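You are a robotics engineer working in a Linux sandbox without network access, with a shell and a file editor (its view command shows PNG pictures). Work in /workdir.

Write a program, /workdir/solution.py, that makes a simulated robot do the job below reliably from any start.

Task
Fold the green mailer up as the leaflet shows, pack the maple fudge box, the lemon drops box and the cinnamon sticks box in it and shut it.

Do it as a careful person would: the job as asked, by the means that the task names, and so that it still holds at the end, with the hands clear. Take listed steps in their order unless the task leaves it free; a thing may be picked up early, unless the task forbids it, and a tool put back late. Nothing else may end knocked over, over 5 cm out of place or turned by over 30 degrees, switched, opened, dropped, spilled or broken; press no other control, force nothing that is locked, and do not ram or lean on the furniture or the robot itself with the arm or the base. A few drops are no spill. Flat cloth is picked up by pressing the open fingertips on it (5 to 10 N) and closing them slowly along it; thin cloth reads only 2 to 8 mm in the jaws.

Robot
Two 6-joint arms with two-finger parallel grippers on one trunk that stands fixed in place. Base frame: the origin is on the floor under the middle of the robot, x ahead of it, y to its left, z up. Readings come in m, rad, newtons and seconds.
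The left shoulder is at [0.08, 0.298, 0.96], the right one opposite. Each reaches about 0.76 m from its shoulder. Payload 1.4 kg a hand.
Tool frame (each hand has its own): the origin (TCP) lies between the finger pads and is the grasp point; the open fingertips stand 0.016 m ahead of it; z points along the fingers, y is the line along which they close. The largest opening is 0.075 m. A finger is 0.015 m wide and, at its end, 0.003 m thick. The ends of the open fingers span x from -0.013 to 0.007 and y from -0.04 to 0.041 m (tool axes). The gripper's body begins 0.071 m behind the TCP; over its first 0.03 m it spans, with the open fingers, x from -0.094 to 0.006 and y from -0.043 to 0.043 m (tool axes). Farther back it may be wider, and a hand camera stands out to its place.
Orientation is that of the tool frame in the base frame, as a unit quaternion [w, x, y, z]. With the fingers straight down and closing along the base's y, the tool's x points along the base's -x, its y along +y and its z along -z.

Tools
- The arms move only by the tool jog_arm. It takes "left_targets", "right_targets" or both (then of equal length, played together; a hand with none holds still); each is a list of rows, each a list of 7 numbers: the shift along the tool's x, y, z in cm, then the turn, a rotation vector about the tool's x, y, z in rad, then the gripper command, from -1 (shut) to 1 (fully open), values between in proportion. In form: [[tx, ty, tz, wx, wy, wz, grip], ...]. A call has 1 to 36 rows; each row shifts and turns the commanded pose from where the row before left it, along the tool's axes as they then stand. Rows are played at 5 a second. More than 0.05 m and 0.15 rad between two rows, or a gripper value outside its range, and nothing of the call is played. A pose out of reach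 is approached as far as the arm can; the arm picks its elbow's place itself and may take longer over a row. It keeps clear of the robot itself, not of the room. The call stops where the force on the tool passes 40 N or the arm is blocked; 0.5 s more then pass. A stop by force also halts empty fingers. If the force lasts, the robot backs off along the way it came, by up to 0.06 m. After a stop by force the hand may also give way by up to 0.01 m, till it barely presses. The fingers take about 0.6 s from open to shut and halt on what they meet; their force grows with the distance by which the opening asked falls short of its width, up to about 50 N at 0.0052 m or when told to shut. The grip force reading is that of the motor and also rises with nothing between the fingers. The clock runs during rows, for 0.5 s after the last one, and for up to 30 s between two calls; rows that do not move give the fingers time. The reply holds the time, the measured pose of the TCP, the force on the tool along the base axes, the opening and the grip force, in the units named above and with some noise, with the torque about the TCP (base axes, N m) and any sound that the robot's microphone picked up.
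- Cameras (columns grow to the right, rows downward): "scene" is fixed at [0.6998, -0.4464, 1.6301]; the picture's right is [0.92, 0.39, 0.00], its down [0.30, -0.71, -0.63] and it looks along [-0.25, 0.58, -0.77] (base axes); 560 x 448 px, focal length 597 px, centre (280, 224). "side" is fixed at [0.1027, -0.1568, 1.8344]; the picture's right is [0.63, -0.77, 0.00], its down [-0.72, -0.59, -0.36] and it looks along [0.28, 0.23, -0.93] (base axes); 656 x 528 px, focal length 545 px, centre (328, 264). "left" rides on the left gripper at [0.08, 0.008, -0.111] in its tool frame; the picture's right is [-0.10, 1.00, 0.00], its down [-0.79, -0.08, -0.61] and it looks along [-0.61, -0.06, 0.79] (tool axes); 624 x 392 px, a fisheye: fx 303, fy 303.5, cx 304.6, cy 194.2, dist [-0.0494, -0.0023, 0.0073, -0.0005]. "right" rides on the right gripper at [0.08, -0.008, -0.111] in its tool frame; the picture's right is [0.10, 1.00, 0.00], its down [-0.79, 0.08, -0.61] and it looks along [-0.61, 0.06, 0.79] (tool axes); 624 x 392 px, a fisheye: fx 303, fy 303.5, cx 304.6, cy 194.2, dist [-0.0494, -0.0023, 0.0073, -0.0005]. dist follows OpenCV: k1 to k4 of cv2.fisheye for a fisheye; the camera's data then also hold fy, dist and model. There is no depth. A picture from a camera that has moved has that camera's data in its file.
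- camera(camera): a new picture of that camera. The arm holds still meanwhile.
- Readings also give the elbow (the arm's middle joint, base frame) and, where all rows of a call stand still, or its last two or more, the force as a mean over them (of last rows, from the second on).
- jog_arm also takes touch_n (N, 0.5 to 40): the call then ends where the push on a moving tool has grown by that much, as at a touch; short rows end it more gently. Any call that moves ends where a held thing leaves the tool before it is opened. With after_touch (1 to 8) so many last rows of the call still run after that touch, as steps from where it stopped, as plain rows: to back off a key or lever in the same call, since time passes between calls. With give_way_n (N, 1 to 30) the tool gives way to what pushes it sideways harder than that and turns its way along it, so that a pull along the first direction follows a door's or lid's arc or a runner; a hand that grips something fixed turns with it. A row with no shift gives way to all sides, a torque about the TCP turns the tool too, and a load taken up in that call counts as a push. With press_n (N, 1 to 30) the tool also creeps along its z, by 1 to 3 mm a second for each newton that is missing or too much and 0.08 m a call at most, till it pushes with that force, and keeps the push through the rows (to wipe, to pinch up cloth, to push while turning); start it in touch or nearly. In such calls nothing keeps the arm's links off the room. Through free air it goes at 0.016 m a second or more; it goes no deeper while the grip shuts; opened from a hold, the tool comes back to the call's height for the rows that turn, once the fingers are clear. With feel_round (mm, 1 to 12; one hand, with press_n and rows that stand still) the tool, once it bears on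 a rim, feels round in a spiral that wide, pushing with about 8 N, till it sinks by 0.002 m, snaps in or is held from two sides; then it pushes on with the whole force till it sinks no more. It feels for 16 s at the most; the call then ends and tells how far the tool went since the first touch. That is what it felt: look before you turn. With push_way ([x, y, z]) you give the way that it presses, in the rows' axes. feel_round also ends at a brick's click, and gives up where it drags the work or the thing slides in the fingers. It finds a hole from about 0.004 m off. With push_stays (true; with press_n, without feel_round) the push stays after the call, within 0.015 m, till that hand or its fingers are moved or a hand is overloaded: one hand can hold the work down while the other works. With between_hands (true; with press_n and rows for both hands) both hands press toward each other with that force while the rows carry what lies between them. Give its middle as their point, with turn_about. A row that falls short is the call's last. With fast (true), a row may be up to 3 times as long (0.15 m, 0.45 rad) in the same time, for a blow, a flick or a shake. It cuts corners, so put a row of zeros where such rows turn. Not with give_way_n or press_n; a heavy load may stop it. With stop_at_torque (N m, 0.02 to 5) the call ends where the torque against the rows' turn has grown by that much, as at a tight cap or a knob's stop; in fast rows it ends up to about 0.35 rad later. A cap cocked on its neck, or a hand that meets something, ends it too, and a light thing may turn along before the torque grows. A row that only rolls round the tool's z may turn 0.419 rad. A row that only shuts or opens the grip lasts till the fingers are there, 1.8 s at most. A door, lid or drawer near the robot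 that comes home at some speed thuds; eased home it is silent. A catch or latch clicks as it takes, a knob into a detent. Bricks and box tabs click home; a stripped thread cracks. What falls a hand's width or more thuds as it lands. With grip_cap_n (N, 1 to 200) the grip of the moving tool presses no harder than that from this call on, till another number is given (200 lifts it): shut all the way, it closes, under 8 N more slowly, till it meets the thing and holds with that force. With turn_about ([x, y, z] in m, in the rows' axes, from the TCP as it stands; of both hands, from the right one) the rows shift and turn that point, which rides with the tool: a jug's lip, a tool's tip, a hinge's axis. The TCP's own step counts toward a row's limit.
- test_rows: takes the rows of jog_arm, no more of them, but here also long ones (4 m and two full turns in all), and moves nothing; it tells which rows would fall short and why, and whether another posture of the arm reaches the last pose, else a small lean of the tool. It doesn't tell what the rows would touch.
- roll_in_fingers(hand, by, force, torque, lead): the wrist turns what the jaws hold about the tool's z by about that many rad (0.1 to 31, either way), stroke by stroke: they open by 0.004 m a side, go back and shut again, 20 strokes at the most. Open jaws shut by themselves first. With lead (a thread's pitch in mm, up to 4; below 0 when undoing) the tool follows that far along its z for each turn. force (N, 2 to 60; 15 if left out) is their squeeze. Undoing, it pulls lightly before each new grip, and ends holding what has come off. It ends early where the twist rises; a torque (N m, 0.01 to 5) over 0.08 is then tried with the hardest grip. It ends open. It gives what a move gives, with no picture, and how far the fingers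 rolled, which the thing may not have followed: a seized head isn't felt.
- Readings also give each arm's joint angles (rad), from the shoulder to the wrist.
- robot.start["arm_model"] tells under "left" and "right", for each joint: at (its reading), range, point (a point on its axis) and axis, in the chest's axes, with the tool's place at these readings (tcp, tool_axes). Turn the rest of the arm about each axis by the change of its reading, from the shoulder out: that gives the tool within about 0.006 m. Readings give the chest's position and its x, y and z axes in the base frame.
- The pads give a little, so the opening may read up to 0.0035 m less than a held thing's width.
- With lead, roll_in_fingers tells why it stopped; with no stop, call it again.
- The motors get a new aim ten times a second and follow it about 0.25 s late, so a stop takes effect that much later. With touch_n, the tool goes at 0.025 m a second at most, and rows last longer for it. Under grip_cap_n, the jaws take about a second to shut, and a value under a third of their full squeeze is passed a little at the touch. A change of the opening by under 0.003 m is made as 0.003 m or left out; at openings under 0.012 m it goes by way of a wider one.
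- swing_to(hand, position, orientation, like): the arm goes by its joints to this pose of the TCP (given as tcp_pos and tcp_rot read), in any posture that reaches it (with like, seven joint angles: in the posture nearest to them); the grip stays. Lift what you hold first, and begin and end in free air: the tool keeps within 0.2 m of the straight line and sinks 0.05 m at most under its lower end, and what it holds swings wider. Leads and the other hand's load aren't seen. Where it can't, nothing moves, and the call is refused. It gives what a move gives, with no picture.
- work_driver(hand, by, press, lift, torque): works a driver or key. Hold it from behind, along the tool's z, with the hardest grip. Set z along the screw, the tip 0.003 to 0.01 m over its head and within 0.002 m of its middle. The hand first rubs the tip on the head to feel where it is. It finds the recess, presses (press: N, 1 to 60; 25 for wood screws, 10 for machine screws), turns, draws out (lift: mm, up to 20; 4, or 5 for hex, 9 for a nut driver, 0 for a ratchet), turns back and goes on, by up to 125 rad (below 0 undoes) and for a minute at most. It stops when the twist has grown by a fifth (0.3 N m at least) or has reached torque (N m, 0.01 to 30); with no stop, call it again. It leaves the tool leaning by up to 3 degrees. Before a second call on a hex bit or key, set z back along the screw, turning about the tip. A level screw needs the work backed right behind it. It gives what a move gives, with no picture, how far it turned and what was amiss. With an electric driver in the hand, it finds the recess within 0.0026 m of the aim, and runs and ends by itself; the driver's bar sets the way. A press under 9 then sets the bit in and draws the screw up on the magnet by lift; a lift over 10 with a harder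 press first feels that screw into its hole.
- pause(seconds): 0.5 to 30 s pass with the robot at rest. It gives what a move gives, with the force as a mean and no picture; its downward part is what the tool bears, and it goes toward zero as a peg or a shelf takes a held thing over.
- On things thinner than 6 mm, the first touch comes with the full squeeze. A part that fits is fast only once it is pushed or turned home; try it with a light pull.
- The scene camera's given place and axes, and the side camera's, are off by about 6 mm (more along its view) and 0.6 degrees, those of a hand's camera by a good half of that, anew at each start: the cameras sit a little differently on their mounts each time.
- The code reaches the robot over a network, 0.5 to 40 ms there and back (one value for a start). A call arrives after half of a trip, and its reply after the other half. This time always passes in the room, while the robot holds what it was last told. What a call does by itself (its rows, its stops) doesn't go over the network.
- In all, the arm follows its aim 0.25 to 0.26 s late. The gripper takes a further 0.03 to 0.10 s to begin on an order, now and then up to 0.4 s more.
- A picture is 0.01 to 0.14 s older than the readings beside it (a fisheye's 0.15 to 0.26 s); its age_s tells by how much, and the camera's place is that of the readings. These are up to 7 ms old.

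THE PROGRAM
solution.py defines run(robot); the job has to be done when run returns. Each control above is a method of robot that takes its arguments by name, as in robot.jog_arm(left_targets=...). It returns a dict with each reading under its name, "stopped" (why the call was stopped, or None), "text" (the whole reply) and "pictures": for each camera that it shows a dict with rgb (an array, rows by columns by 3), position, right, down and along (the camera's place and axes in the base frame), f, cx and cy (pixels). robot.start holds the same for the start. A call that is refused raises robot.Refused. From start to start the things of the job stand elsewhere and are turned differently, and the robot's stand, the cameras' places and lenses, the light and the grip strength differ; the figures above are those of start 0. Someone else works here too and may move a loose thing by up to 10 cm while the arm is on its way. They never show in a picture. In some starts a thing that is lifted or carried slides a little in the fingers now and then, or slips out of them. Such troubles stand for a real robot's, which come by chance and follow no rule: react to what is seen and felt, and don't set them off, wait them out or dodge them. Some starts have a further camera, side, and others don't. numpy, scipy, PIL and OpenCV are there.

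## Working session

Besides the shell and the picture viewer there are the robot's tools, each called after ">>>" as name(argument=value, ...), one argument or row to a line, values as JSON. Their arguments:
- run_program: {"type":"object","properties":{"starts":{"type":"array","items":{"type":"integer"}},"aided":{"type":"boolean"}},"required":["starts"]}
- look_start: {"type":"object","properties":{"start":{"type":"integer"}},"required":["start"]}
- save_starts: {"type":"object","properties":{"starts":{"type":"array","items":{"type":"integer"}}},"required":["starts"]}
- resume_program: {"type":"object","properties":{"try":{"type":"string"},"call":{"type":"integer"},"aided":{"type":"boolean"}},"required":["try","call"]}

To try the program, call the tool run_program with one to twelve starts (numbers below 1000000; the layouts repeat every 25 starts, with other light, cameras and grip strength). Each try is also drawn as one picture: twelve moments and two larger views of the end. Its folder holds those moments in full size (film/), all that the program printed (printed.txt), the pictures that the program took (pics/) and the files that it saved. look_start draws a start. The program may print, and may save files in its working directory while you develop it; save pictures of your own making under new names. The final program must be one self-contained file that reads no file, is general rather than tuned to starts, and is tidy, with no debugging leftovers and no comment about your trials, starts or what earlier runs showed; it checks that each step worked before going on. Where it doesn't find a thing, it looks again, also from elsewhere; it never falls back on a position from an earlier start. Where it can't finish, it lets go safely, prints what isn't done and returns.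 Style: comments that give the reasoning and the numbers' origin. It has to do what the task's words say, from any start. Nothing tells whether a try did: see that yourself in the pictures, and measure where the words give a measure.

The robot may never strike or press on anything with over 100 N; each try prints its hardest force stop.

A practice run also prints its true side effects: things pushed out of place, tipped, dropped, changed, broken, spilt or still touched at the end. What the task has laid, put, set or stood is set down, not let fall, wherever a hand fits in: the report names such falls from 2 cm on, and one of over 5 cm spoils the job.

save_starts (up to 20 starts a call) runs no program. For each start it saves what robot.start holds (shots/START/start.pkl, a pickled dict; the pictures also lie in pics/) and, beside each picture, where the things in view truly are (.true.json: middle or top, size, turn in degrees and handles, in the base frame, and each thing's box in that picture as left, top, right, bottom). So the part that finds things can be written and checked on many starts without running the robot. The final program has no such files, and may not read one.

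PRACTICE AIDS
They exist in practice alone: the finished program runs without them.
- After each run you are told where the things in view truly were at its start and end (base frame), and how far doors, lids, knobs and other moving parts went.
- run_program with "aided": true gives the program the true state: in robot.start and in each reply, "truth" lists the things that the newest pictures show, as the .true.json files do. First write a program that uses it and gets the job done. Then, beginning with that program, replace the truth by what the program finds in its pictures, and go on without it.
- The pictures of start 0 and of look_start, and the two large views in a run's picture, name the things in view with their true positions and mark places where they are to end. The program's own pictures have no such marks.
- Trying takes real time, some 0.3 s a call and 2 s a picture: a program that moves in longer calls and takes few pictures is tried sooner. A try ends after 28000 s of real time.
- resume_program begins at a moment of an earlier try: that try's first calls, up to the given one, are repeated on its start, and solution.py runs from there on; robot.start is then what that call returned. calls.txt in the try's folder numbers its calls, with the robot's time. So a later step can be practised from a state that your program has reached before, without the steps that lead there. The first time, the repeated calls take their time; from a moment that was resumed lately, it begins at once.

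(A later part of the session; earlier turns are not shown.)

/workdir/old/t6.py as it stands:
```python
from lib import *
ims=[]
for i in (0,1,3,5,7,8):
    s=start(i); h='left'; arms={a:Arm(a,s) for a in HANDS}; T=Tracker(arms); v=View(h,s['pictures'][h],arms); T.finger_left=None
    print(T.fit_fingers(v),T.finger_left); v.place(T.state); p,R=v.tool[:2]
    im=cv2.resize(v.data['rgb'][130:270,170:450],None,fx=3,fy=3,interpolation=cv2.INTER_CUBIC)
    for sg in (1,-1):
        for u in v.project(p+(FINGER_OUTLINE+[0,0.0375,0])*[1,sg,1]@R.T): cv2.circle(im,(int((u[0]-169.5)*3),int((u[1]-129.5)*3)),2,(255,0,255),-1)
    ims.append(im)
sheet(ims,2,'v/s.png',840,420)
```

```bash
cd /workdir && cat src/n_job.py && cat t52.py t57.py
```

```text
# ------------------------------------------------------------------ the job
class Packer(Hands):
    chance = np.random.default_rng(0)

    def relocate(self, search, things, pressed=False):
        """Slides the mailer to the first place that a search offers and to which there is a way."""
        for _ in range(4):
            self.release()
            legs = plan_slide(self.room, self.mailer, search, things, pressed)
            if legs is None:
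                break
            print('relocate', [([s.hand for s in S], *way[-1][:2].round(3).tolist(), round(way[-1][2] / DEG), t) for S, way, t in legs])    #D
            try:
                for strokes, way, tilted in legs:
                    self.slide(strokes, way, tilted)
                    self.review(strokes[-1].hand, {})
                return True
            except Failed as trouble:
                print(f'While moving the mailer: {trouble}.')
                self.review(strokes[-1].hand, {})
        return False

    def make_room_for(self, folds):
        """One place for all these folds if there is any, else one for the first few."""
        counts = sorted({min(len(folds), n) for n in (99, 5, 3, 1)}, reverse=True)
        if not any(self.relocate(folding_places, folds[:n], pressed) for pressed in (False, True)[int(self.mailer.flat()):] for n in counts):
            raise NoPlace(f'there is no place at which the {folds[0].name} can be folded')

    def review(self, hand, result):
        """Inspects the mailer; if it is not made out, once more with both hands out of the way."""
        try:
            self.inspect(hand, result)
        except Failed as trouble:
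            print(f'While looking: {trouble}.')
            self.hands_off()
            self.inspect(other(hand), result)

    def ready(self, fold, tries):
        """Gives a stroke for a fold, if there is one here; the other hand then holds the mailer, if that is needed."""
        def jobs():    # after some tries, the next best strokes get their turn
            found = fold.jobs(self.mailer.placed())
            for job in found:
                job.cost = job.cost + self.chance.uniform(0, 0.002 * max(tries - 2, 0))
            return found
        if self.holder and fold.holds and other(self.holder.hand) in fold.hands:
            rest = self.bulk(self.holder.hand)
            for stroke in best_strokes(self.room, jobs(), other(self.holder.hand), self.mailer.place, rest, 3):
                if apart(stroke.bulk(), rest) > 0.012:
                    return stroke
        self.release()
        _, stroke, hold = best_pair(self.room, jobs(), fold.holds and fold.holds(self.mailer.placed()), self.mailer.place, fold.hands)
        if hold:
            self.park(stroke.hand)
            self.grab(hold)
        return stroke

    def make(self, fold, later):
        """Works on a crease until the pictures show it folded and, if it locks, until it has been heard or felt to."""
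        loose = False
        for tries in range(13):
            if fold.done(self.mailer, tries) and not loose:
                return
            if tries == 12:
                raise Failed(f'the {fold.name} does not stay folded')
            stroke, result = None, {}
            try:
                stroke = self.ready(fold, tries)
                if not stroke:
                    self.make_room_for([fold, *later])
                    continue
                print(f'--- {fold.name} {fold.act} {stroke.hand} {stroke.score * 1000:.0f}')    #D
                result, loose = fold.result, fold.locks
                getattr(self, fold.act)(stroke)
                loose = False
            except NoPlace:
                raise
            except Failed as trouble:
                print(f'While folding the {fold.name}: {trouble}.')
                result = {} if isinstance(trouble, Moved) else result
            self.review(stroke.hand if stroke else self.free_hands()[0], result)
            if fold.done(self.mailer, tries) and not loose:    # what a fold does to the other creases is surer than a poor view of them
                others = {name: angle for name, angle in result.items() if 'ear' in name != fold.name and abs(self.mailer.angle(name) - angle) > 12}
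                self.eyes.expect(*((fold.result, 1) if fold.locks else (others, 4)))

    def fold_all(self, folds):
        self.make_room_for(folds)
        for k, fold in enumerate(folds):
            self.make(fold, folds[k + 1:])
        self.release()

    def free(self, box):
        """Draws a box clear of whatever keeps the fingers from it."""
        plan = plan_freeing(self.room, self.mailer, box)
        if plan:
            print('--- free', box.name, plan[0].hand, plan[1][-1])    #D
            try:
                self.draw_box(*plan, box)
            except Failed as trouble:
                print(f'While drawing the {box.name} box clear: {trouble}.')
            self.locate(box)
        return bool(plan)

    def pack(self, box, level):
        for _ in range(10):
            plan = Transfer(self.mailer, box, level).plan(self.room, self.mailer)
            if not plan:
                if not (self.free(box) or any(self.relocate(packing_places, self.boxes[:n]) for n in range(len(self.boxes), level, -1))):
                    break
                continue
            fetch, put, _ = plan
            print(f'--- {box.name} {plan[0].hand} {plan[0].score * 1000:.0f}', plan[2])    #D
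            try:
                self.lift_box(fetch, box)
                self.set_box(put, box)
            except Failed as trouble:
                print(f'While packing the {box.name} box: {trouble}.')
                self.unload(fetch, box)
            self.review(fetch.hand, {})
            self.locate(box)
            if box.packed:
                return
        raise Failed(f'the {box.name} box is not in the mailer')

    def prepare_packing(self):    #D
        for box in self.boxes:    #D
            self.locate(box)    #D
        self.relocate(packing_places, self.boxes)    #D

    def pack_all(self):
        for box in self.boxes:
            self.locate(box)
        self.relocate(packing_places, self.boxes)
        for level, box in enumerate(self.boxes):
            self.pack(box, level)

    def shut_lid(self):
        self.fold_all(LID)
        for hand in HANDS:
            self.park(hand)
        self.wait(3)    # a lid that is not held by its tuck comes up again
        self.review(HANDS[0], {'lid': self.mailer.angle('lid')})
        self.make(LID[-1], [])

    def hands_off(self):
        """Lets go of everything and takes both hands away."""
        for act in (self.release, *(functools.partial(step, hand) for step in (self.lower_load, self.park) for hand in HANDS)):
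            try:
                act()
            except Failed as trouble:
                print(f'While taking the hands away: {trouble}.')


def run(robot):
    packer = Packer(robot)
    steps = [('finding the things', packer.survey), ('calibrating the hands', packer.calibrate),
             ('raising the front wall', lambda: packer.fold_all(FRONT)), ('folding the walls', lambda: packer.fold_all(WALLS)),
             ('folding the right side', lambda: packer.fold_all(RIGHT_SIDE)), ('packing the boxes', packer.pack_all), ('shutting the lid', packer.shut_lid)]
    try:
        while steps:
            steps[0][1]()
            del steps[0]
        print('The mailer is folded, packed and shut.')
    except Failed as trouble:
        print(f'Stopped, since {trouble}. Not done: {", ".join(name for name, _ in steps)}.')
    packer.hands_off()
from top import *
w=fromck(sys.argv[1],sys.argv[2]); r,m=w.room,w.mailer; print((m.place*[1,1,1/DEG]).round(3),{n:round(m.angle(n)) for n in CREASES if abs(m.angle(n))>3})
jobs=[j for j in front_wall_jobs(m.placed()) if len(j.kept)]; ims=[]; F=WALLS[int(sys.argv[3]):]
import lib; lib.GRAZE=0.04
W=Ways(r,m,jobs,True,True); P,c=W.ends(2); print({round(y/DEG):int((P[:,2]==y).sum()) for y in np.unique(P[:,2])},r.fits(m,m.place[None]))
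for n in (5,1):
  for c,q in itertools.islice(folding_places(r,m,W,F[:n]),1):
    way=W.to(q); g=r.fits(m,way,True); k=g.argmin(); mm=m.placed(way[k]); print(n,(q*[1,1,1/DEG]).round(2),(g*1000).round(),(way[k]*[1,1,1/DEG]).round(2))
    rims=m.placed().rims(); rims[:,2]+=np.maximum(0,(rims-[-0.2,-0.057,0])@[TILT,-TILT/2,0]); own=rims; rims=to_room(way[k],rims)
    print('   ',{n:(round(1000*(x:=box_gap(rims,b[2],b[3],b[0],b[1],4)).min()),(own[x.argmin()]*1000).round().tolist()) for n,b in {**r.blocks,'plate':(0*Z,np.eye(3),*PLATE)}.items()})
    print('   ',(np.max([j.rank(r,h,way).max(1) for j in jobs for h in HANDS],0)*1000).clip(-9).round(),(r.fits(m,way)*1000).round())
    ims.append(draw(r,[m,mm,m.placed(q)],str(n)))
ims.append(draw(r,[m]))
cv2.imwrite('v/s.png',np.hstack(ims[:3])[...,::-1])
print((way[::3]*[1,1,1/DEG]).round(2).tolist())
for j in jobs:
  for h in HANDS:
    R=j.rank(r,h,way)>-1
    for k in np.argsort(-R.sum(0))[:2]:
        if R[:,k].any(): print(h,(j.steps[-1].point*1000).round(),round(j.steps[-1].mailer.angle('front')),(j.steps[-1].swing@j.options[k])[:,2].round(2),''.join('#' if x else '.' for x in R[:,k]))
from top import *
w=fromck(sys.argv[1],sys.argv[2]); r,m=w.room,w.mailer
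jobs=[j for j in front_wall_jobs(m.placed()) if len(j.kept)]
W=Ways(r,m,jobs,True,True); P,c=W.ends(2); print({round(y/DEG):int((P[:,2]==y).sum()) for y in np.unique(P[:,2])})
P,c=W.ends(1); print({round(y/DEG):int((P[:,2]==y).sum()) for y in np.unique(P[:,2])})
for c,q in itertools.islice(folding_places(r,m,W,WALLS[:1]),3):
    way=W.to(q); print(c,q,len(way),r.fits(m,way,True).min())
    stops=(r.fits(m,way)>0)|(np.arange(len(way))==len(way)-1); print(in_one_hand(r,jobs,way,stops) is not None)
print(plan_slide(r,m,folding_places,WALLS[:1],False) is not None)
R=jobs[0].rank(r,'left',way); 
for j in jobs:
  for h in HANDS:
    R=j.rank(r,h,way); k=(R>-1).sum(0).argmax(); print(h,''.join('#' if x else '.' for x in R[:,k]>-1))
print(stops*1)
R=jobs[0].rank(r,'left',way); k=(R>-1).sum(0).argmax(); print((R[:,k]*1000).round(1))
for _ in range(3): R=jobs[0].rank(r,'left',way); print((R>-1).sum(0))
print('---')
for j in jobs:
  for h in HANDS:
    R=j.rank(r,h,way); print(h,R.shape,(R>-1).sum(0))
```

```bash
cd /workdir && cat src/j_shut.py && time OMP_NUM_THREADS=1 python t57.py 71:52 A
```

```text
# ---------------------------------------------------------------- shutting
def tuck_jobs(m, peak, lean=-62):
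    """The jaws take the tuck flap by its edge and fold it; the lid goes back meanwhile, which spares the wrist."""
    jobs, now = [], m.angle('lid')
    for across, first in itertools.product((-75, -60, -45, -30, 30, 45, 60, 75), (10, 35)):
        x, y = np.sign(across) * min(1.5 * abs(across), 30 + abs(across) / 2, 62), np.interp(abs(across), [0, 60, 90], [287, 282, 272])

        def at(a, lid, opening=CARD):
            return gripping(m.bent({'tuck': a, 'lid': lid}), 'tuck', x, y, opening)
        start, end = at(first, now, 0.06).but(point=m.on('tuck', x, y), mailer=m), at(kept(peak), -kept(-lean), 0.06)
        arc = [at(a, np.interp(a, [first, peak], [now, lean])) for a in np.linspace(first, peak, 7)]
        steps = [start.but(back=0.045, touch=()), start, start.but(opening=CARD, shut=True), *arc,
                 at((peak + kept(peak)) / 2, (lean - kept(-lean)) / 2), end.but(opening=CARD, shut=True), end, end.but(back=0.045)]
        options = np.array([tool_axes(turn(-across * DEG * Z) @ -Y, way * Z) for way in (1, -1)])
        jobs.append(Job(steps, options, 0 * Z, 0.00005 * first))
    return jobs


def wing_jobs(m, side, peak):
    """The side of a finger ploughs a wing in by its edge, where the lever is longest; the hand turns along, and the lid gives way to and fro."""
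    s, name, lid = SIDES[side], 'wing ' + side, m.angle('lid')
    options = np.array([hand_axes([-np.sin(inward * DEG), np.cos(inward * DEG), -np.tan(pitch * DEG)], Z, s) @ turn(roll * DEG * Z)
                        for inward in (54, 62, 70) for pitch in (28, 38, 48) for roll in range(0, 360, 20)])
    options = options[(s * options[:, 0, 0] < 0.35) & (s * (turn(-s * 55 * DEG * Z) @ options)[:, 0, 0] < 0.2)]    # a finger's sloping back would catch on the edge

    def at(a, gives=None):
        turned, yields = (np.interp(a, (0, 20, 55, 85, 110, 160), values) for values in ((0, 0, 35, 55, 55, 55), (0, 14, 12, 3, -5, -12)))
        return pushing(m.bent({name: a, 'lid': lid + (yields if gives is None else gives)}), name, s * 144, 186, swing=turn(-s * turned * DEG * Z))
    now, rest = m.angle(name), kept(peak)
    arc = [at(a) for a in np.linspace(now, peak, 2 + int((peak - now) / 20))]
    start, end = at(now - 12).but(mailer=m, aside=s * 0.01 * X, touch=()), at(rest, -4).but(aside=s * 0.018 * X, touch=())
    steps = [start.but(back=0.03, aside=s * 0.025 * X), start, *arc, at((peak + rest) / 2, -8), at(rest, -4), end, end.but(back=0.045)]
    return [Job(steps, options, SHUT_TIP - 0.028 * Z, 0.003 * options[:, 2, 2] ** 2 + 0.002 * np.abs(options[:, 1, 2]))]


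def front_wall_jobs(m):
    """A wall that still leans out may be bent upright by the grip, which keeps the hand off the trunk."""
    options, jobs, now = family(Z, range(-50, 51, 10), [0], Y), [], m.angle('front')
    for x, bend in itertools.product((-50, 50), {0, max(0, 92 - now) * (now < 82)}):
        down = gripping(m.bent({'front': now + bend}), 'front', x, -114, force=-6 * Z)
        around = down.but(opening=0.03 + 0.0016 * bend, force=0 * Z, shut=False, mailer=m)
        jobs.append(Job([around.but(point=down.point + 0.055 * down.mailer.way('front'), touch=()), around, down], options, 0 * Z,
                        0.003 * np.abs(options[:, 0, 2]) + 0.0002 * bend))
    return jobs


def side_wall_jobs(m):
    return [job for side in SIDES if m.angle('outer ' + side) > 80 for job in wall_jobs(m, side)]


def handle_jobs(m):
    return side_wall_jobs(m) + front_wall_jobs(m)


def drag_jobs(m):
    """Where no wall serves as a handle, card that lies flat is dragged under pressing fingertips."""
    spots = [(0, 0), (-130, 0), (130, 0), (0, 92), (0, 190), (200, 0), (-200, 0)]
    return press_jobs(m, [spot for spot in spots if m.gap(m.at(*spot, 1.5), PANELS) < 0.003])


def tucked(m):
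    """From 58 degrees on, the tuck flap is behind the front wall and holds the lid."""
    return m.angle('lid') > 58 and m.angle('tuck') > 80


def shut_jobs(m):
    """The front finger of the open hand draws the lid forward by the tuck and folds that in; the rear finger then presses the lid down.

    Early on, the tuck would spring out of the thumb notch, so the jaws let it go in small steps while the lid is kept down."""
    options, lid, tuck = family(Y, range(-30, 31, 10), [0]), m.angle('lid'), m.angle('tuck')

    def at(lid, tuck, squeeze=0.0, opening=None, press=0.0):
        bent, swing = m.bent({'lid': lid, 'tuck': tuck}), turn(np.interp(lid, (-38, 35, 70, 90), (5, 12, 21, 12)) * DEG * X)
        front, rear = bent.on('tuck', 0, np.interp(lid, (48, 58, 70), (279, 275, 267)), -1.5), bent.on('lid', 0, 200, -1.5)
        if opening is None:
            across = (rear - front) @ bent.face('lid') / (swing @ Y @ bent.face('lid'))
            return Step(front, FULL_OPEN + squeeze * (across - FULL_OPEN), bent, ('tuck', 'lid', 'front'), swing=swing, force=-press * Z)
        return Step(rear - opening * swing @ Y, opening, bent, ('tuck', 'lid', 'front'), swing=swing)
    down = [at(a, b, opening=mm / 1000) for a, b, mm in ((72, 108, 48), (73, 104, 52), (74, 102, 56), (75, 100, 60), (77, 98, 65),
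                                                         (80, 96, 70), (85, 93, 75), (90, 90, 75))]
    down.append(down[-1].but(aside=-0.009 * Z, mailer=None))    # card and arm give; the lid is to come to its stop
    if tucked(m):
        start = at(min(lid, 85) - 10, tuck, opening=FULL_OPEN).but(mailer=m, touch=())
        arc = [at(a, 90, opening=FULL_OPEN) for a in np.linspace(min(lid, 85), 90, 3)] + down[-1:]
    else:
        first = np.clip(lid, 5, 35)    # a lid that has been down before stands farther forward
        start = at(lid, tuck - 18).but(mailer=m, touch=())
        arc = [at(a, b, squeeze, press=press) for a, b, squeeze, press in (
            (lid, tuck, 0, 0), ((lid + first) / 2, (tuck + 88) / 2, 0, 0), (first, 88, 0, 0), ((first + 35) / 2, 98, 0.5, 0),
            (35, 110, 1, 1), (48, 114, 1, 3), (58, 114, 1, 4), (70, 112, 1, 4), (71, 112, 1, 2), (72, 112, 1, 0))] + down
    steps = [start.but(back=0.04), start, *arc, down[-2].but(back=0.06)]
    return [Job(steps, options, finger_tips(options, -Y) + lowest_corner(options), 0.00005 * from_upright(options))]
{-97: 1, -81: 1, -73: 1, -1: 1, 7: 11}
{-101: 4, -97: 5, -93: 1, -81: 1, -77: 1, -73: 1, -1: 6, 3: 16, 7: 46, 11: 86}
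0.024787663484724803 [0.2716 0.2467 -1.697] 34 0.005312411656666241
False
False
left ##################................
right ###################...............
left #########....#########........####
right #########....########.............
left ######################............
right ######################............
left #########....#################....
right #########....#######..............
[1 1 1 1 0 0 0 0 0 0 0 0 0 0 0 0 0 0 0 0 0 0 0 0 0 0 0 0 0 0 0 0 1 1]
[11.4 12 12 12 12 12 12 12 12 12 11.1 9.2 7.2 5.7 4.7 4 3.9 4.6 -1000 -1000 -1000 -1000 -1000 -1000 -1000 -1000 -1000 -1000 -1000 -1000 -1000 -1000 -1000 -1000]
[ 0  0  0  0  0 18 17  7  0  1  0  0  0]
[ 0  0  0  0  0 18 17  7  0  1  0  0  0]
[ 0  0  0  0  0 18 17  7  0  1  0  0  0]
---
left (34, 13) [ 0  0  0  0  0 18 17  7  0  1  0  0  0]
right (34, 13) [ 0  0  0  0  0 14 19 19  0  0  0  0  2]
left (34, 13) [ 0  1  3  4 22 22 21 22  4  3  3  2  0]
right (34, 13) [ 0  0  0  0 11 17 12 10  0  0  8  9 10]
left (34, 13) [18 19 22 13  5  0  0  0  0  0  0  0  0]
right (34, 13) [17 18 20 21 22  9  8  6  6  6  5  5  5]
left (34, 13) [21 22 26 26 26  0  0  0  0  0  0  0  0]
right (34, 13) [16 15 12 10 10 10 10 10 13 15 14 13 12]
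real	0m8.242s
user	0m7.747s
sys	0m0.492s
```

```bash
cd /workdir && cat lib.py top.py t6.py feas.py
```

```text
import glob as _g
for _f in sorted(_g.glob('/workdir/src/[a-w]_*.py'))+['/workdir/src/dbg.py']: exec(compile(open(_f).read(),_f,'exec'))
from tt import truth,start
from sheet import load,sheet,rdir
def overlay(view,M,k=2):
    im=cv2.resize(view.data['rgb'],None,fx=k,fy=k,interpolation=cv2.INTER_CUBIC); e=Edges(view,M)
    o,fd=e.find(view,np.full(len(e.far),3.0))
    for u,f,g in zip(e.pixels,e.kind,fd): cv2.circle(im,(int((u[0]+.5)*k),int((u[1]+.5)*k)),2 if g else 3,[(255,0,255),(255,255,0),(0,255,255)][f] if g else (255,0,0),-1)
    return im
_JI=Job.__init__
def _ji(self,steps,options,tips,*a,**k):
    self.all=(options,np.broadcast_to(tips,(len(options),3))); _JI(self,steps,options,tips,*a,**k)
Job.__init__=_ji
def why(job,n=3):
    O,T=job.all; S=np.array([hand_room(*s.pose(O,T),s.opening,s.mailer,s.touch) for s in job.steps]); print('best per step',(S.max(1)*1000).round(0))
    for k in np.argsort(-S.min(0))[:n]:
        print(' z',O[k][:,2].round(2),'x',O[k][:,0].round(2),(S[:,k]*1000).round(0))
        s=job.steps[S[:,k].argmin()]; p,R=s.pose(O[k],T[k]); c=p+HAND_BALLS[:,:3]@R.T; f=finger_points(p,R,s.opening)
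        out={}
        for nme in PANELS:
            a=(s.mailer.gap(c,[nme])-HAND_BALLS[:,3]); b=min(s.mailer.gap(f,[nme]).min(),finger_gap((s.mailer.rims([nme])-p)@R,s.opening).min())
            if a.min()<0.008: out[nme+' ball%d'%a.argmin()]=round(a.min()*1000)
            if b<0.004: out[nme]=round(b*1000)
        print('   ',out,'table',round((f[:,2].min()-TABLE)*1000),round(((c[:,2]-HAND_BALLS[:,3]).min()-TABLE)*1000))
def reach(job,r,hand,P,n=2,rest=None):
    "per step: joint room (rad) and clearance (mm) of the best options"
    Q=np.array([inverse(hand,*to_room(P,p,R)) for p,R in job.poses]); J=joint_room(Q)
    C=np.array([r.clearance(hand,q,s.opening,rest,s.mailer,P) for q,s in zip(Q,job.steps)])
    for k in np.argsort(-C.min(0))[:n]:
        i=C[:,k].argmin(); print(hand,'z',job.options[k][:,2].round(2),'x',job.options[k][:,0].round(2),(C[:,k]*1000).round(0),'q',Q[i,k].round(2))
print=_print

def fromck(run,name):
    d=pickle.load(open(f'{rdir(run)}/ck_{name}.pkl','rb')); w=Packer.__new__(Packer); w.arms={}
    for h,x in d['arms'].items(): a=Arm.__new__(Arm); a.__dict__.update(x); w.arms[h]=a
    w.eyes=Tracker(w.arms); w.eyes.__dict__.update(d['eyes']); w.room=Room(); w.room.__dict__.update(d['room']); w.__dict__.update(d['w'])
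    w.boxes=[]
    for x in d['boxes']: b=Box(x['name']); b.__dict__.update(x); w.boxes.append(b)
    w.holder=d['holder'] and loadS(d['holder']); w.truth=d['truth']; shim(w); return w
from feas import *
def px(p): return (int(250-p[1]*420),int(400-p[0]*420))
def draw(r,ms,label=''):
    im=np.full((420,470,3),255,np.uint8)
    for lo,hi in TRUNK: cv2.rectangle(im,px(lo),px(hi),(120,120,120),1)
    for o,R,lo,hi in r.blocks.values():
        pts=np.array([px(o+R@np.array(c)) for c in itertools.product(*zip(lo,hi))]); cv2.polylines(im,[cv2.convexHull(pts)],True,(200,100,0),1)
    for p,w in r.edges: a=np.cross(w,Z); cv2.line(im,px(p-2*a),px(p+2*a),(150,80,40),1)
    for m,c in zip(ms,[(0,150,0),(255,0,0),(0,0,255),(255,0,255)]):
        for n,P in PANELS.items(): R,t=m.frames[n]; cv2.polylines(im,[np.array([px(t+R@q) for q in P.corners])],True,c,1)
    cv2.putText(im,label,(5,15),0,.5,(0,0,0)); return im
if __name__=='__main__':
    ims=[]
    for i,G in ((13,[.30,.19,-89]),(15,[.33,.22,-94]),(19,[.30,.19,-89]),(2,[.33,.15,-94]),(0,[.34,.25,-92]),(7,[.34,.2,-92])):
        r=room_of(truth(i)); m=FLAT.placed(r.cleared); ims.append(draw(r,[m,m.placed(np.array(G)*[1,1,DEG]).bent({'front':73})],str(i)))
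    cv2.imwrite('v/s.png',np.vstack([np.hstack(ims[:3]),np.hstack(ims[3:])])[...,::-1])
from feas import *
import os
def pl(p): return f'({p[0]:.2f},{p[1]:.2f},{p[2]/DEG:.0f})'
def reloc(r,m,search,things,g=False):
    legs=plan_slide(r,m,search,things,g)
    if legs is None: return None,''
    if not legs: return m,''
    p=legs[-1][1][-1]; t="T"*sum(l[2] for l in legs); g=min(r.fits(m,l[1],l[2]).min() for l in legs)
    return m.placed(p),pl(p)+''.join('+'.join(s.hand[0].upper() for s in l[0])+',' for l in legs)+f'{t}g{g*1000:.0f}'
def room_for(r,m,folds):
    for g,n in itertools.product((False,True)[int(m.flat()):],sorted({len(folds),min(len(folds),5),min(len(folds),3),1})[::-1]):
        q,s=reloc(r,m,folding_places,folds[:n],g)
        if q: return q,s+(f'n{n}' if n<len(folds) else '')+' '
    return m,'FAIL '
for i in map(int,sys.argv[1:]):
    t=truth(i); r=room_of(t); m=FLAT.placed(r.cleared); out=[pl(m.place)]
    boxes=[true_box(t,n) for n in BOXES]
    for name,folds in (('F',FRONT),('A',WALLS),('B',RIGHT_SIDE),('C',None),('D',LID)):
        t0=time.time()
        if name not in os.environ.get('PH','FABCD'): continue
        if folds:
            m,s=room_for(r,m,folds)
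            for k,f in enumerate(folds):
                for _ in range(2):
                    sh=m.placed(); q,a,b=best_pair(r,f.jobs(sh),f.holds and f.holds(sh),m.place,f.hands)
                    if a or _: break
                    m,x=room_for(r,m,folds[k:]); s+=' '+x
                s+=(a.hand[0]+f'{q*1000:.0f}' if a else '?'); m=m.bent(f.result)
        else:
            q,s=reloc(r,m,packing_places,boxes); m=q or m
            for lv,b in enumerate(boxes):
                x=Transfer(m,b,lv).plan(r,m); s+=(x[0].hand[0]+f'{x[0].score*1000:.0f}'+('' if x[2] else '*')) if x else '?'; r=r.without(b.name)
        out.append(f'{name} {s} {time.time()-t0:.0f}s')
    print(i,' | '.join(out),flush=True)
from lib import *
import sys,time
LEAF=pickle.load(open('leaf.pkl','rb'))
def room_of(t):
    l=t['lemon drops box']; o=np.array([*l['centre'][:2],TABLE]); R=turn(l['yaw']*DEG*Z); r=Room()
    r.blocks['board']=(o,R,np.array([-.078,-.133,-.1]),np.array([.078,.133,.016]))
    for n in BOXES: r.blocks[n]=true_box(t,n).block()
    c=t["green mailer"]; r.cleared=np.array([*c["centre"][:2],c["yaw"]*DEG])
    r.blocks['leaflet']=leaflet_block(min(LEAF.items(),key=lambda kv:np.abs(np.array(truth(kv[0])['green mailer']['centre'])-c['centre']).sum())[1])
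    r.set_edges([(o+R@[0,-.19,0],R@Y),(o+R@[-.83,0,0],R@X),(o+R@[.18,0,0],-R@X)]); return r
FLAT=Mailer(np.zeros(6+len(CREASES)))
def grid(i,m=FLAT):
    t=truth(i); r=room_of(t); c=t['green mailer']; p0=np.array([*c['centre'][:2],c['yaw']*DEG])
    P=np.array([p0+[x,y,a*DEG] for x in np.arange(-.18,.19,.03) for y in np.arange(-.18,.19,.03) for a in range(-75,76,15)])
    return r,p0,P[(r.fits(m,P)>0)|(np.abs(P-p0).sum(1)<1e-6)]
def cost(P,p0): return np.hypot(*(P-p0)[:,:2].T)+0.15*np.abs((P-p0)[:,2])
def sc(r,jobs,P,hands=HANDS): return np.max([j.rank(r,h,P).max(1,initial=-1) for j in jobs for h in hands],0)
TRAYM=FLAT.bent({'front':89,'back':89,'lid':-38,**{f'{p} {s}':a for p,a in(('front ear',89.5),('back ear',89.5),('outer',90),('top',79),('inner',101)) for s in 'LR'}})
```

```bash
cd /workdir && OMP_NUM_THREADS=1 python t52.py 71:52 A 0 2>&1 | tail -30
```

```text
[0.312 0.187 -1.253] {'front': 68, 'inner R': 24}
{-97: 1, -81: 1, -73: 1, -1: 1, 7: 11} [0.001848]
1 [0.27 0.25 -97.25] [8 15 21 26 29 29 29 28 28 29 26 25 25 24 23 21 20 20 17 13 10 8 7 7 5 8 9 9 9 10 14 13 12 10] [0.28 0.16 -69.25]
    {'leaflet': (10, [-66.0, 300.0, 751.0]), 'board': (36, [103.0, 224.0, 774.0]), 'maple fudge': (113, [143.0, 109.0, 787.0]), 'lemon drops': (36, [143.0, 109.0, 787.0]), 'cinnamon sticks': (5, [144.0, 203.0, 781.0]), 'L': (346, [-241.0, -51.0, 751.0]), 'R': (249, [235.0, 51.0, 831.0]), 'plate': (9, [-143.0, -76.0, 810.0])}
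    [11 12 12 12 12 12 12 12 12 12 11 11 11 12 12 12 12 11 11 10 8 7 6 1 0 2 2 0 -1 -1 -2 -1 -2 -4] [2 9 9 3 -1 -8 -18 -21 -35 -50 -50 -54 -62 -62 -62 -62 -61 -53 -49 -34 -23 -31 -19 -18 -19 -15 -14 -13 -14 -12 -8 -2 6 10]
[[0.31, 0.19, -1.25], [0.32, 0.17, 2.68], [0.32, 0.14, 0.87], [0.33, 0.11, -9.25], [0.34, 0.08, -21.25], [0.34, 0.08, -33.25], [0.32, 0.1, -45.25], [0.3, 0.13, -57.25], [0.28, 0.16, -69.25], [0.28, 0.19, -81.25], [0.28, 0.22, -91.82], [0.27, 0.25, -97.25]]
left [-50 -78 805] 68 [0 0.38 -0.93] ##################................
left [-50 -78 805] 68 [-0.17 0.37 -0.91] ##########..#######...............
right [-50 -78 805] 68 [-0.17 0.37 -0.91] ###################...............
right [-50 -78 805] 68 [-0.34 0.35 -0.87] ###################...............
left [-50 -55 809] 92 [0 -0.03 -1] #########....##########......###..
left [-50 -55 809] 92 [-0.34 -0.03 -0.94] #########....############....#....
right [-50 -55 809] 92 [0 -0.03 -1] #########....########.............
right [-50 -55 809] 92 [-0.17 -0.03 -0.98] .....####....########.............
left [50 -78 805] 68 [0.17 0.37 -0.91] ######################............
left [50 -78 805] 68 [0.34 0.35 -0.87] ###################...............
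right [50 -78 805] 68 [-0.17 0.37 -0.91] ######################............
right [50 -78 805] 68 [0 0.38 -0.93] #####################.............
left [50 -55 809] 92 [0 -0.03 -1] #########....#################....
left [50 -55 809] 92 [0.17 -0.03 -0.98] #########....#################....
right [50 -55 809] 92 [0.5 -0.03 -0.87] #########....#######..............
right [50 -55 809] 92 [0.34 -0.03 -0.94] ..#######....########.............
```

View /workdir/v/s.png

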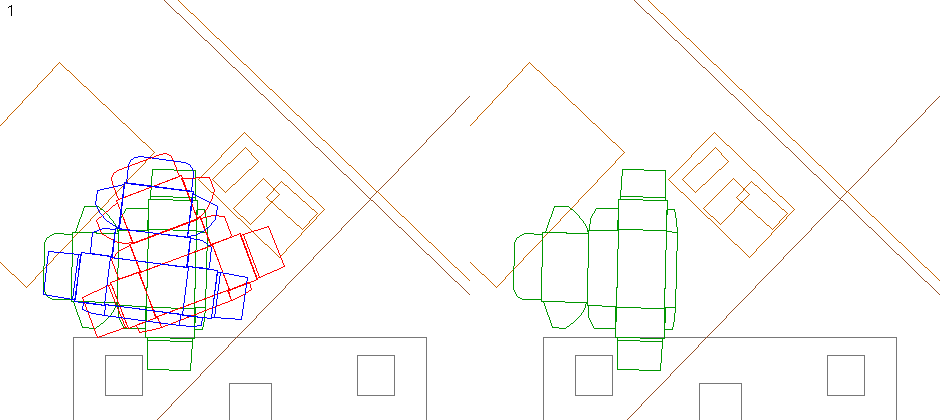

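```bash
cd /workdir && sed -n '/^class Fit/,$p' src/f_see.py
```

```text
class Fit:
    """The outcome of a fit. Nine in ten of the outline's samples are found when it is right, and fewer of those against other card."""

    def __init__(self, state, spread, panel, kind, found, surprise):
        self.state, self.spread, self.panel, self.found = state, spread, panel, found
        self.votes = np.where(found, 1, np.where(kind == 0, -1.5, -0.6))
        self.score = self.votes.sum() - surprise / 2
        self.matches = found.sum() >= 20 and self.score > 0.25 * len(found)

    def support(self, crease):
        """The votes of the edges that hang on a crease."""
        return self.votes[np.isin(np.array(list(PANELS))[self.panel], SUBTREE[crease])]

    def sure_of(self, crease):
        votes = self.support(crease)
        return votes.sum() > max(10, 0.4 * len(votes)) and self.spread[INDEX[crease], INDEX[crease]] < (2.5 * DEG) ** 2


class Tracker:
    def __init__(self, arms):
        self.arms = arms
        size = np.zeros(MOUNT['side'].stop)
        size[MAILER] = [0.02, 0.02, 0.0003, 0.001, 0.001, 0.1] + [0.002] * len(CREASES)
        for name in CAMERAS:    # the task's figures for the mounts; for the joints, its 2 to 6 degrees
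            size[MOUNT[name]] = np.array([0.006, 0.006, 0.009, 0.0105, 0.0105, 0.0105]) * (0.6 if name in HANDS else 1)
        for hand in HANDS:
            size[LASTING[hand]], size[PASSING[hand]] = [0.02, 0.03, 0.04, 0.04, 0.04, 0.04], PASSING_SIZE
        self.state, self.spread = np.zeros(len(size)), np.diag(size ** 2)
        self.posture = {hand: arms[hand].q_read for hand in HANDS}

    @property
    def mailer(self):
        return Mailer(self.state[MAILER])

    def reset(self, index, value, size):
        self.state[index] = value
        self.spread[index] = self.spread[:, index] = 0
        self.spread[index, index] = size ** 2

    def expect(self, angles, size):
        for name, angle in angles.items():
            self.reset(INDEX[name], angle * DEG, size * DEG)

    def loosen(self, shift, angle):
        """The mailer may have slid by so many metres and turned by so many degrees."""
        for k, size in ((0, shift), (1, shift), (5, angle * DEG)):
            self.spread[k, k] += size ** 2

    def moved_to(self, place):
        for k, value, size in zip((0, 1, 5), place, (0.008, 0.008, 0.07)):
            self.reset(k, value, size)

    def rest(self, held):
        """With its back wall only a little up, the free blank tips over until its heavier lid lies on the table."""
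        back = INDEX['back']
        tipped = not held and 3 < self.mailer.angle('back') < 40
        self.loosen(0.01 * abs(np.hypot(*self.state[3:5]) - tipped * self.state[back]), 0)
        for k, share, size in zip((2, 3, 4), tipped * np.r_[PANELS['back'].crease[1], -self.mailer.axes[:2, 0]], (0.0003, 0.001, 0.001)):
            self.reset(k, share * self.state[back], size * (1 + 6 * tipped))
            self.spread[k] += share * self.spread[back]
            self.spread[:, k] += share * self.spread[:, back]

    def flatten(self, point):
        """Fingertips press on the blank, and on the inner wall that may lie there."""
        name = 'inner ' + 'LR'[int(point[0] > 0)]
        self.pressed = {name: min(self.mailer.angle(name), 10)} if abs(point[0]) > 0.17 else {}    # what such a crease springs back to
        self.expect(dict.fromkeys(self.pressed, 0), 1)
        self.rest(True)

    def unflatten(self):
        self.expect(self.pressed, 4)
        self.rest(False)

    def stir(self, names):
        """Work on some creases may have shifted the mailer, and moved the others within their friction."""
        self.loosen(0.003, 1)
        near = [PANELS[name].parent for name in names] + [name for name in CREASES if PANELS[name].parent in names]
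        for name in CREASES:
            self.spread[INDEX[name], INDEX[name]] += (DEG * (0.5 if name.startswith('top') else 4 if name in near else 1)) ** 2

    def fork(self):
        twin = copy.copy(self)
        twin.state, twin.spread = self.state.copy(), self.spread.copy()
        return twin

    def follow_arms(self):
        for hand, arm in self.arms.items():
            moved = np.abs(arm.q_read - self.posture[hand])
            keep = np.exp(-np.minimum(moved, 0.02) * 10 - moved.sum() / 2)
            s = PASSING[hand]
            self.state[s] *= keep
            self.spread[s] *= keep[:, None]
            self.spread[:, s] *= keep
            self.spread[s, s] += np.diag((1 - keep ** 2) * PASSING_SIZE ** 2)
            self.posture[hand], arm.error = arm.q_read, self.state[LASTING[hand]] + self.state[s]

    def solve(self, state, slopes, offsets, sigmas, groups, scale):
        """One robust Gauss-Newton step. Samples along one edge share their errors, so they count as three."""
        share = np.minimum(1, 3 / np.bincount(groups)[groups]) / sigmas ** 2
        wanted = offsets + slopes @ (state - self.state)
        prior, left = np.linalg.inv(self.spread), offsets
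        for k in range(6):
            weight = share / (1 + (left / np.maximum(scale / 1.5 ** k, sigmas)) ** 2) ** 2
            spread = np.linalg.inv(prior + slopes.T * weight @ slopes)
            change = spread @ (slopes.T @ (weight * wanted))
            left = wanted - slopes @ change
        return self.state + change, spread, left

    def fit(self, views, rounds=7):
        """Fits the model's edges to the pictures."""
        state, spread = self.state, self.spread
        for k in range(rounds):
            parts = []
            for n, view in enumerate(views):
                view.place(state)
                e = Edges(view, Mailer(state[MAILER]))
                pixel = view.data['f'] / e.far / 1000    # pixels to a millimetre
                doubt = np.sqrt(np.maximum(dot(e.slopes @ (spread + self.spread / 4 ** k), e.slopes), 0))
                reach = np.clip(2.5 * doubt + 2 + pixel, 3, 40)
                sigmas = np.hypot(0.4, 0.45 * pixel) * (1 + 0.4 * e.kind)
                parts.append((e.slopes, *e.find(view, reach), sigmas, e.edge + 200 * n, reach, e.panel, e.kind))
            slopes, offsets, found, sigmas, groups, reach, panel, kind = map(np.concatenate, zip(*parts))
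            good = found.copy()
            if found.any():
                state, spread, left = self.solve(state, slopes[found], offsets[found], sigmas[found], groups[found], reach[found])
                good[found] = np.abs(left) < 2.5 * sigmas[found]
        surprise = (state - self.state) @ np.linalg.solve(self.spread, state - self.state)
        return Fit(state, spread, panel, kind, good, surprise)

    def accept(self, state, spread):
        self.state, self.spread = state, (spread + spread.T) / 2
        self.follow_arms()

    def fit_fingers(self, view):
        """Finds a hand camera's seat from its own open fingertips, seen against the card."""
        state, opening = self.state, view.arms[view.name][1]
        # the dark fingers mirror some green, so here the plain excess of green tells card from finger
        card = 0.35 * view.excess / max(10, np.percentile(view.excess[120:240, 180:440], 75))
        t = np.linspace(0.1, 0.9, 6)[:, None]
        local = np.vstack([a + (b - a) * t for a, b in zip(FINGER_OUTLINE, FINGER_OUTLINE[1:])])
        along = np.repeat(np.diff(FINGER_OUTLINE, axis=0), len(t), 0)
        local, along, inward = (np.vstack([v * [1, s, 1] for s in (1, -1)]) for v in
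                                (local + opening / 2 * Y, along, [0, 0.005, -0.02] - local))
        groups, shift = np.arange(len(local)) // len(t), np.zeros((len(local), 2))
        for k, reach in enumerate((4, 4, 3, 3)):
            view.place(state)
            p, R = view.tool[:2]
            points = p + local @ R.T
            pixels, normals = view.normals(points, along @ R.T, inward @ R.T)
            if k == 0:
                tries = np.stack(np.meshgrid(np.arange(-32, 33), np.arange(-26, 27)), -1).reshape(-1, 1, 2)
                fit = np.clip(view.sample(card, pixels + tries - 2 * normals) - view.sample(card, pixels + tries + 2 * normals), -0.3, 0.3)
                shift = np.vstack([np.broadcast_to(tries[half.sum(1).argmax()], (half.shape[1], 2)) for half in np.split(fit, 2, 1)])
            offsets, found = likeliest(view, pixels + shift, normals, np.full(len(local), float(reach)), functools.partial(green_ends, view, 0, green=card))
            offsets, shift = offsets + dot(shift, normals), 0 * shift
            if min(half.mean() for half in np.split(found, 2)) < 0.5:
                return False
            slopes = np.einsum('nij,nj->ni', view.camera_motion(points), view.slope(points, normals))
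            slopes[:, :MOUNT['left'].start] = 0
            state, spread, left = self.solve(state, slopes[found], offsets[found], np.full(found.sum(), 0.9), groups[found], np.full(found.sum(), 60.0 if k == 0 else 4.0))
        if np.median(np.abs(left)) > 1:
            return False
        self.accept(state, spread)
        return True
```

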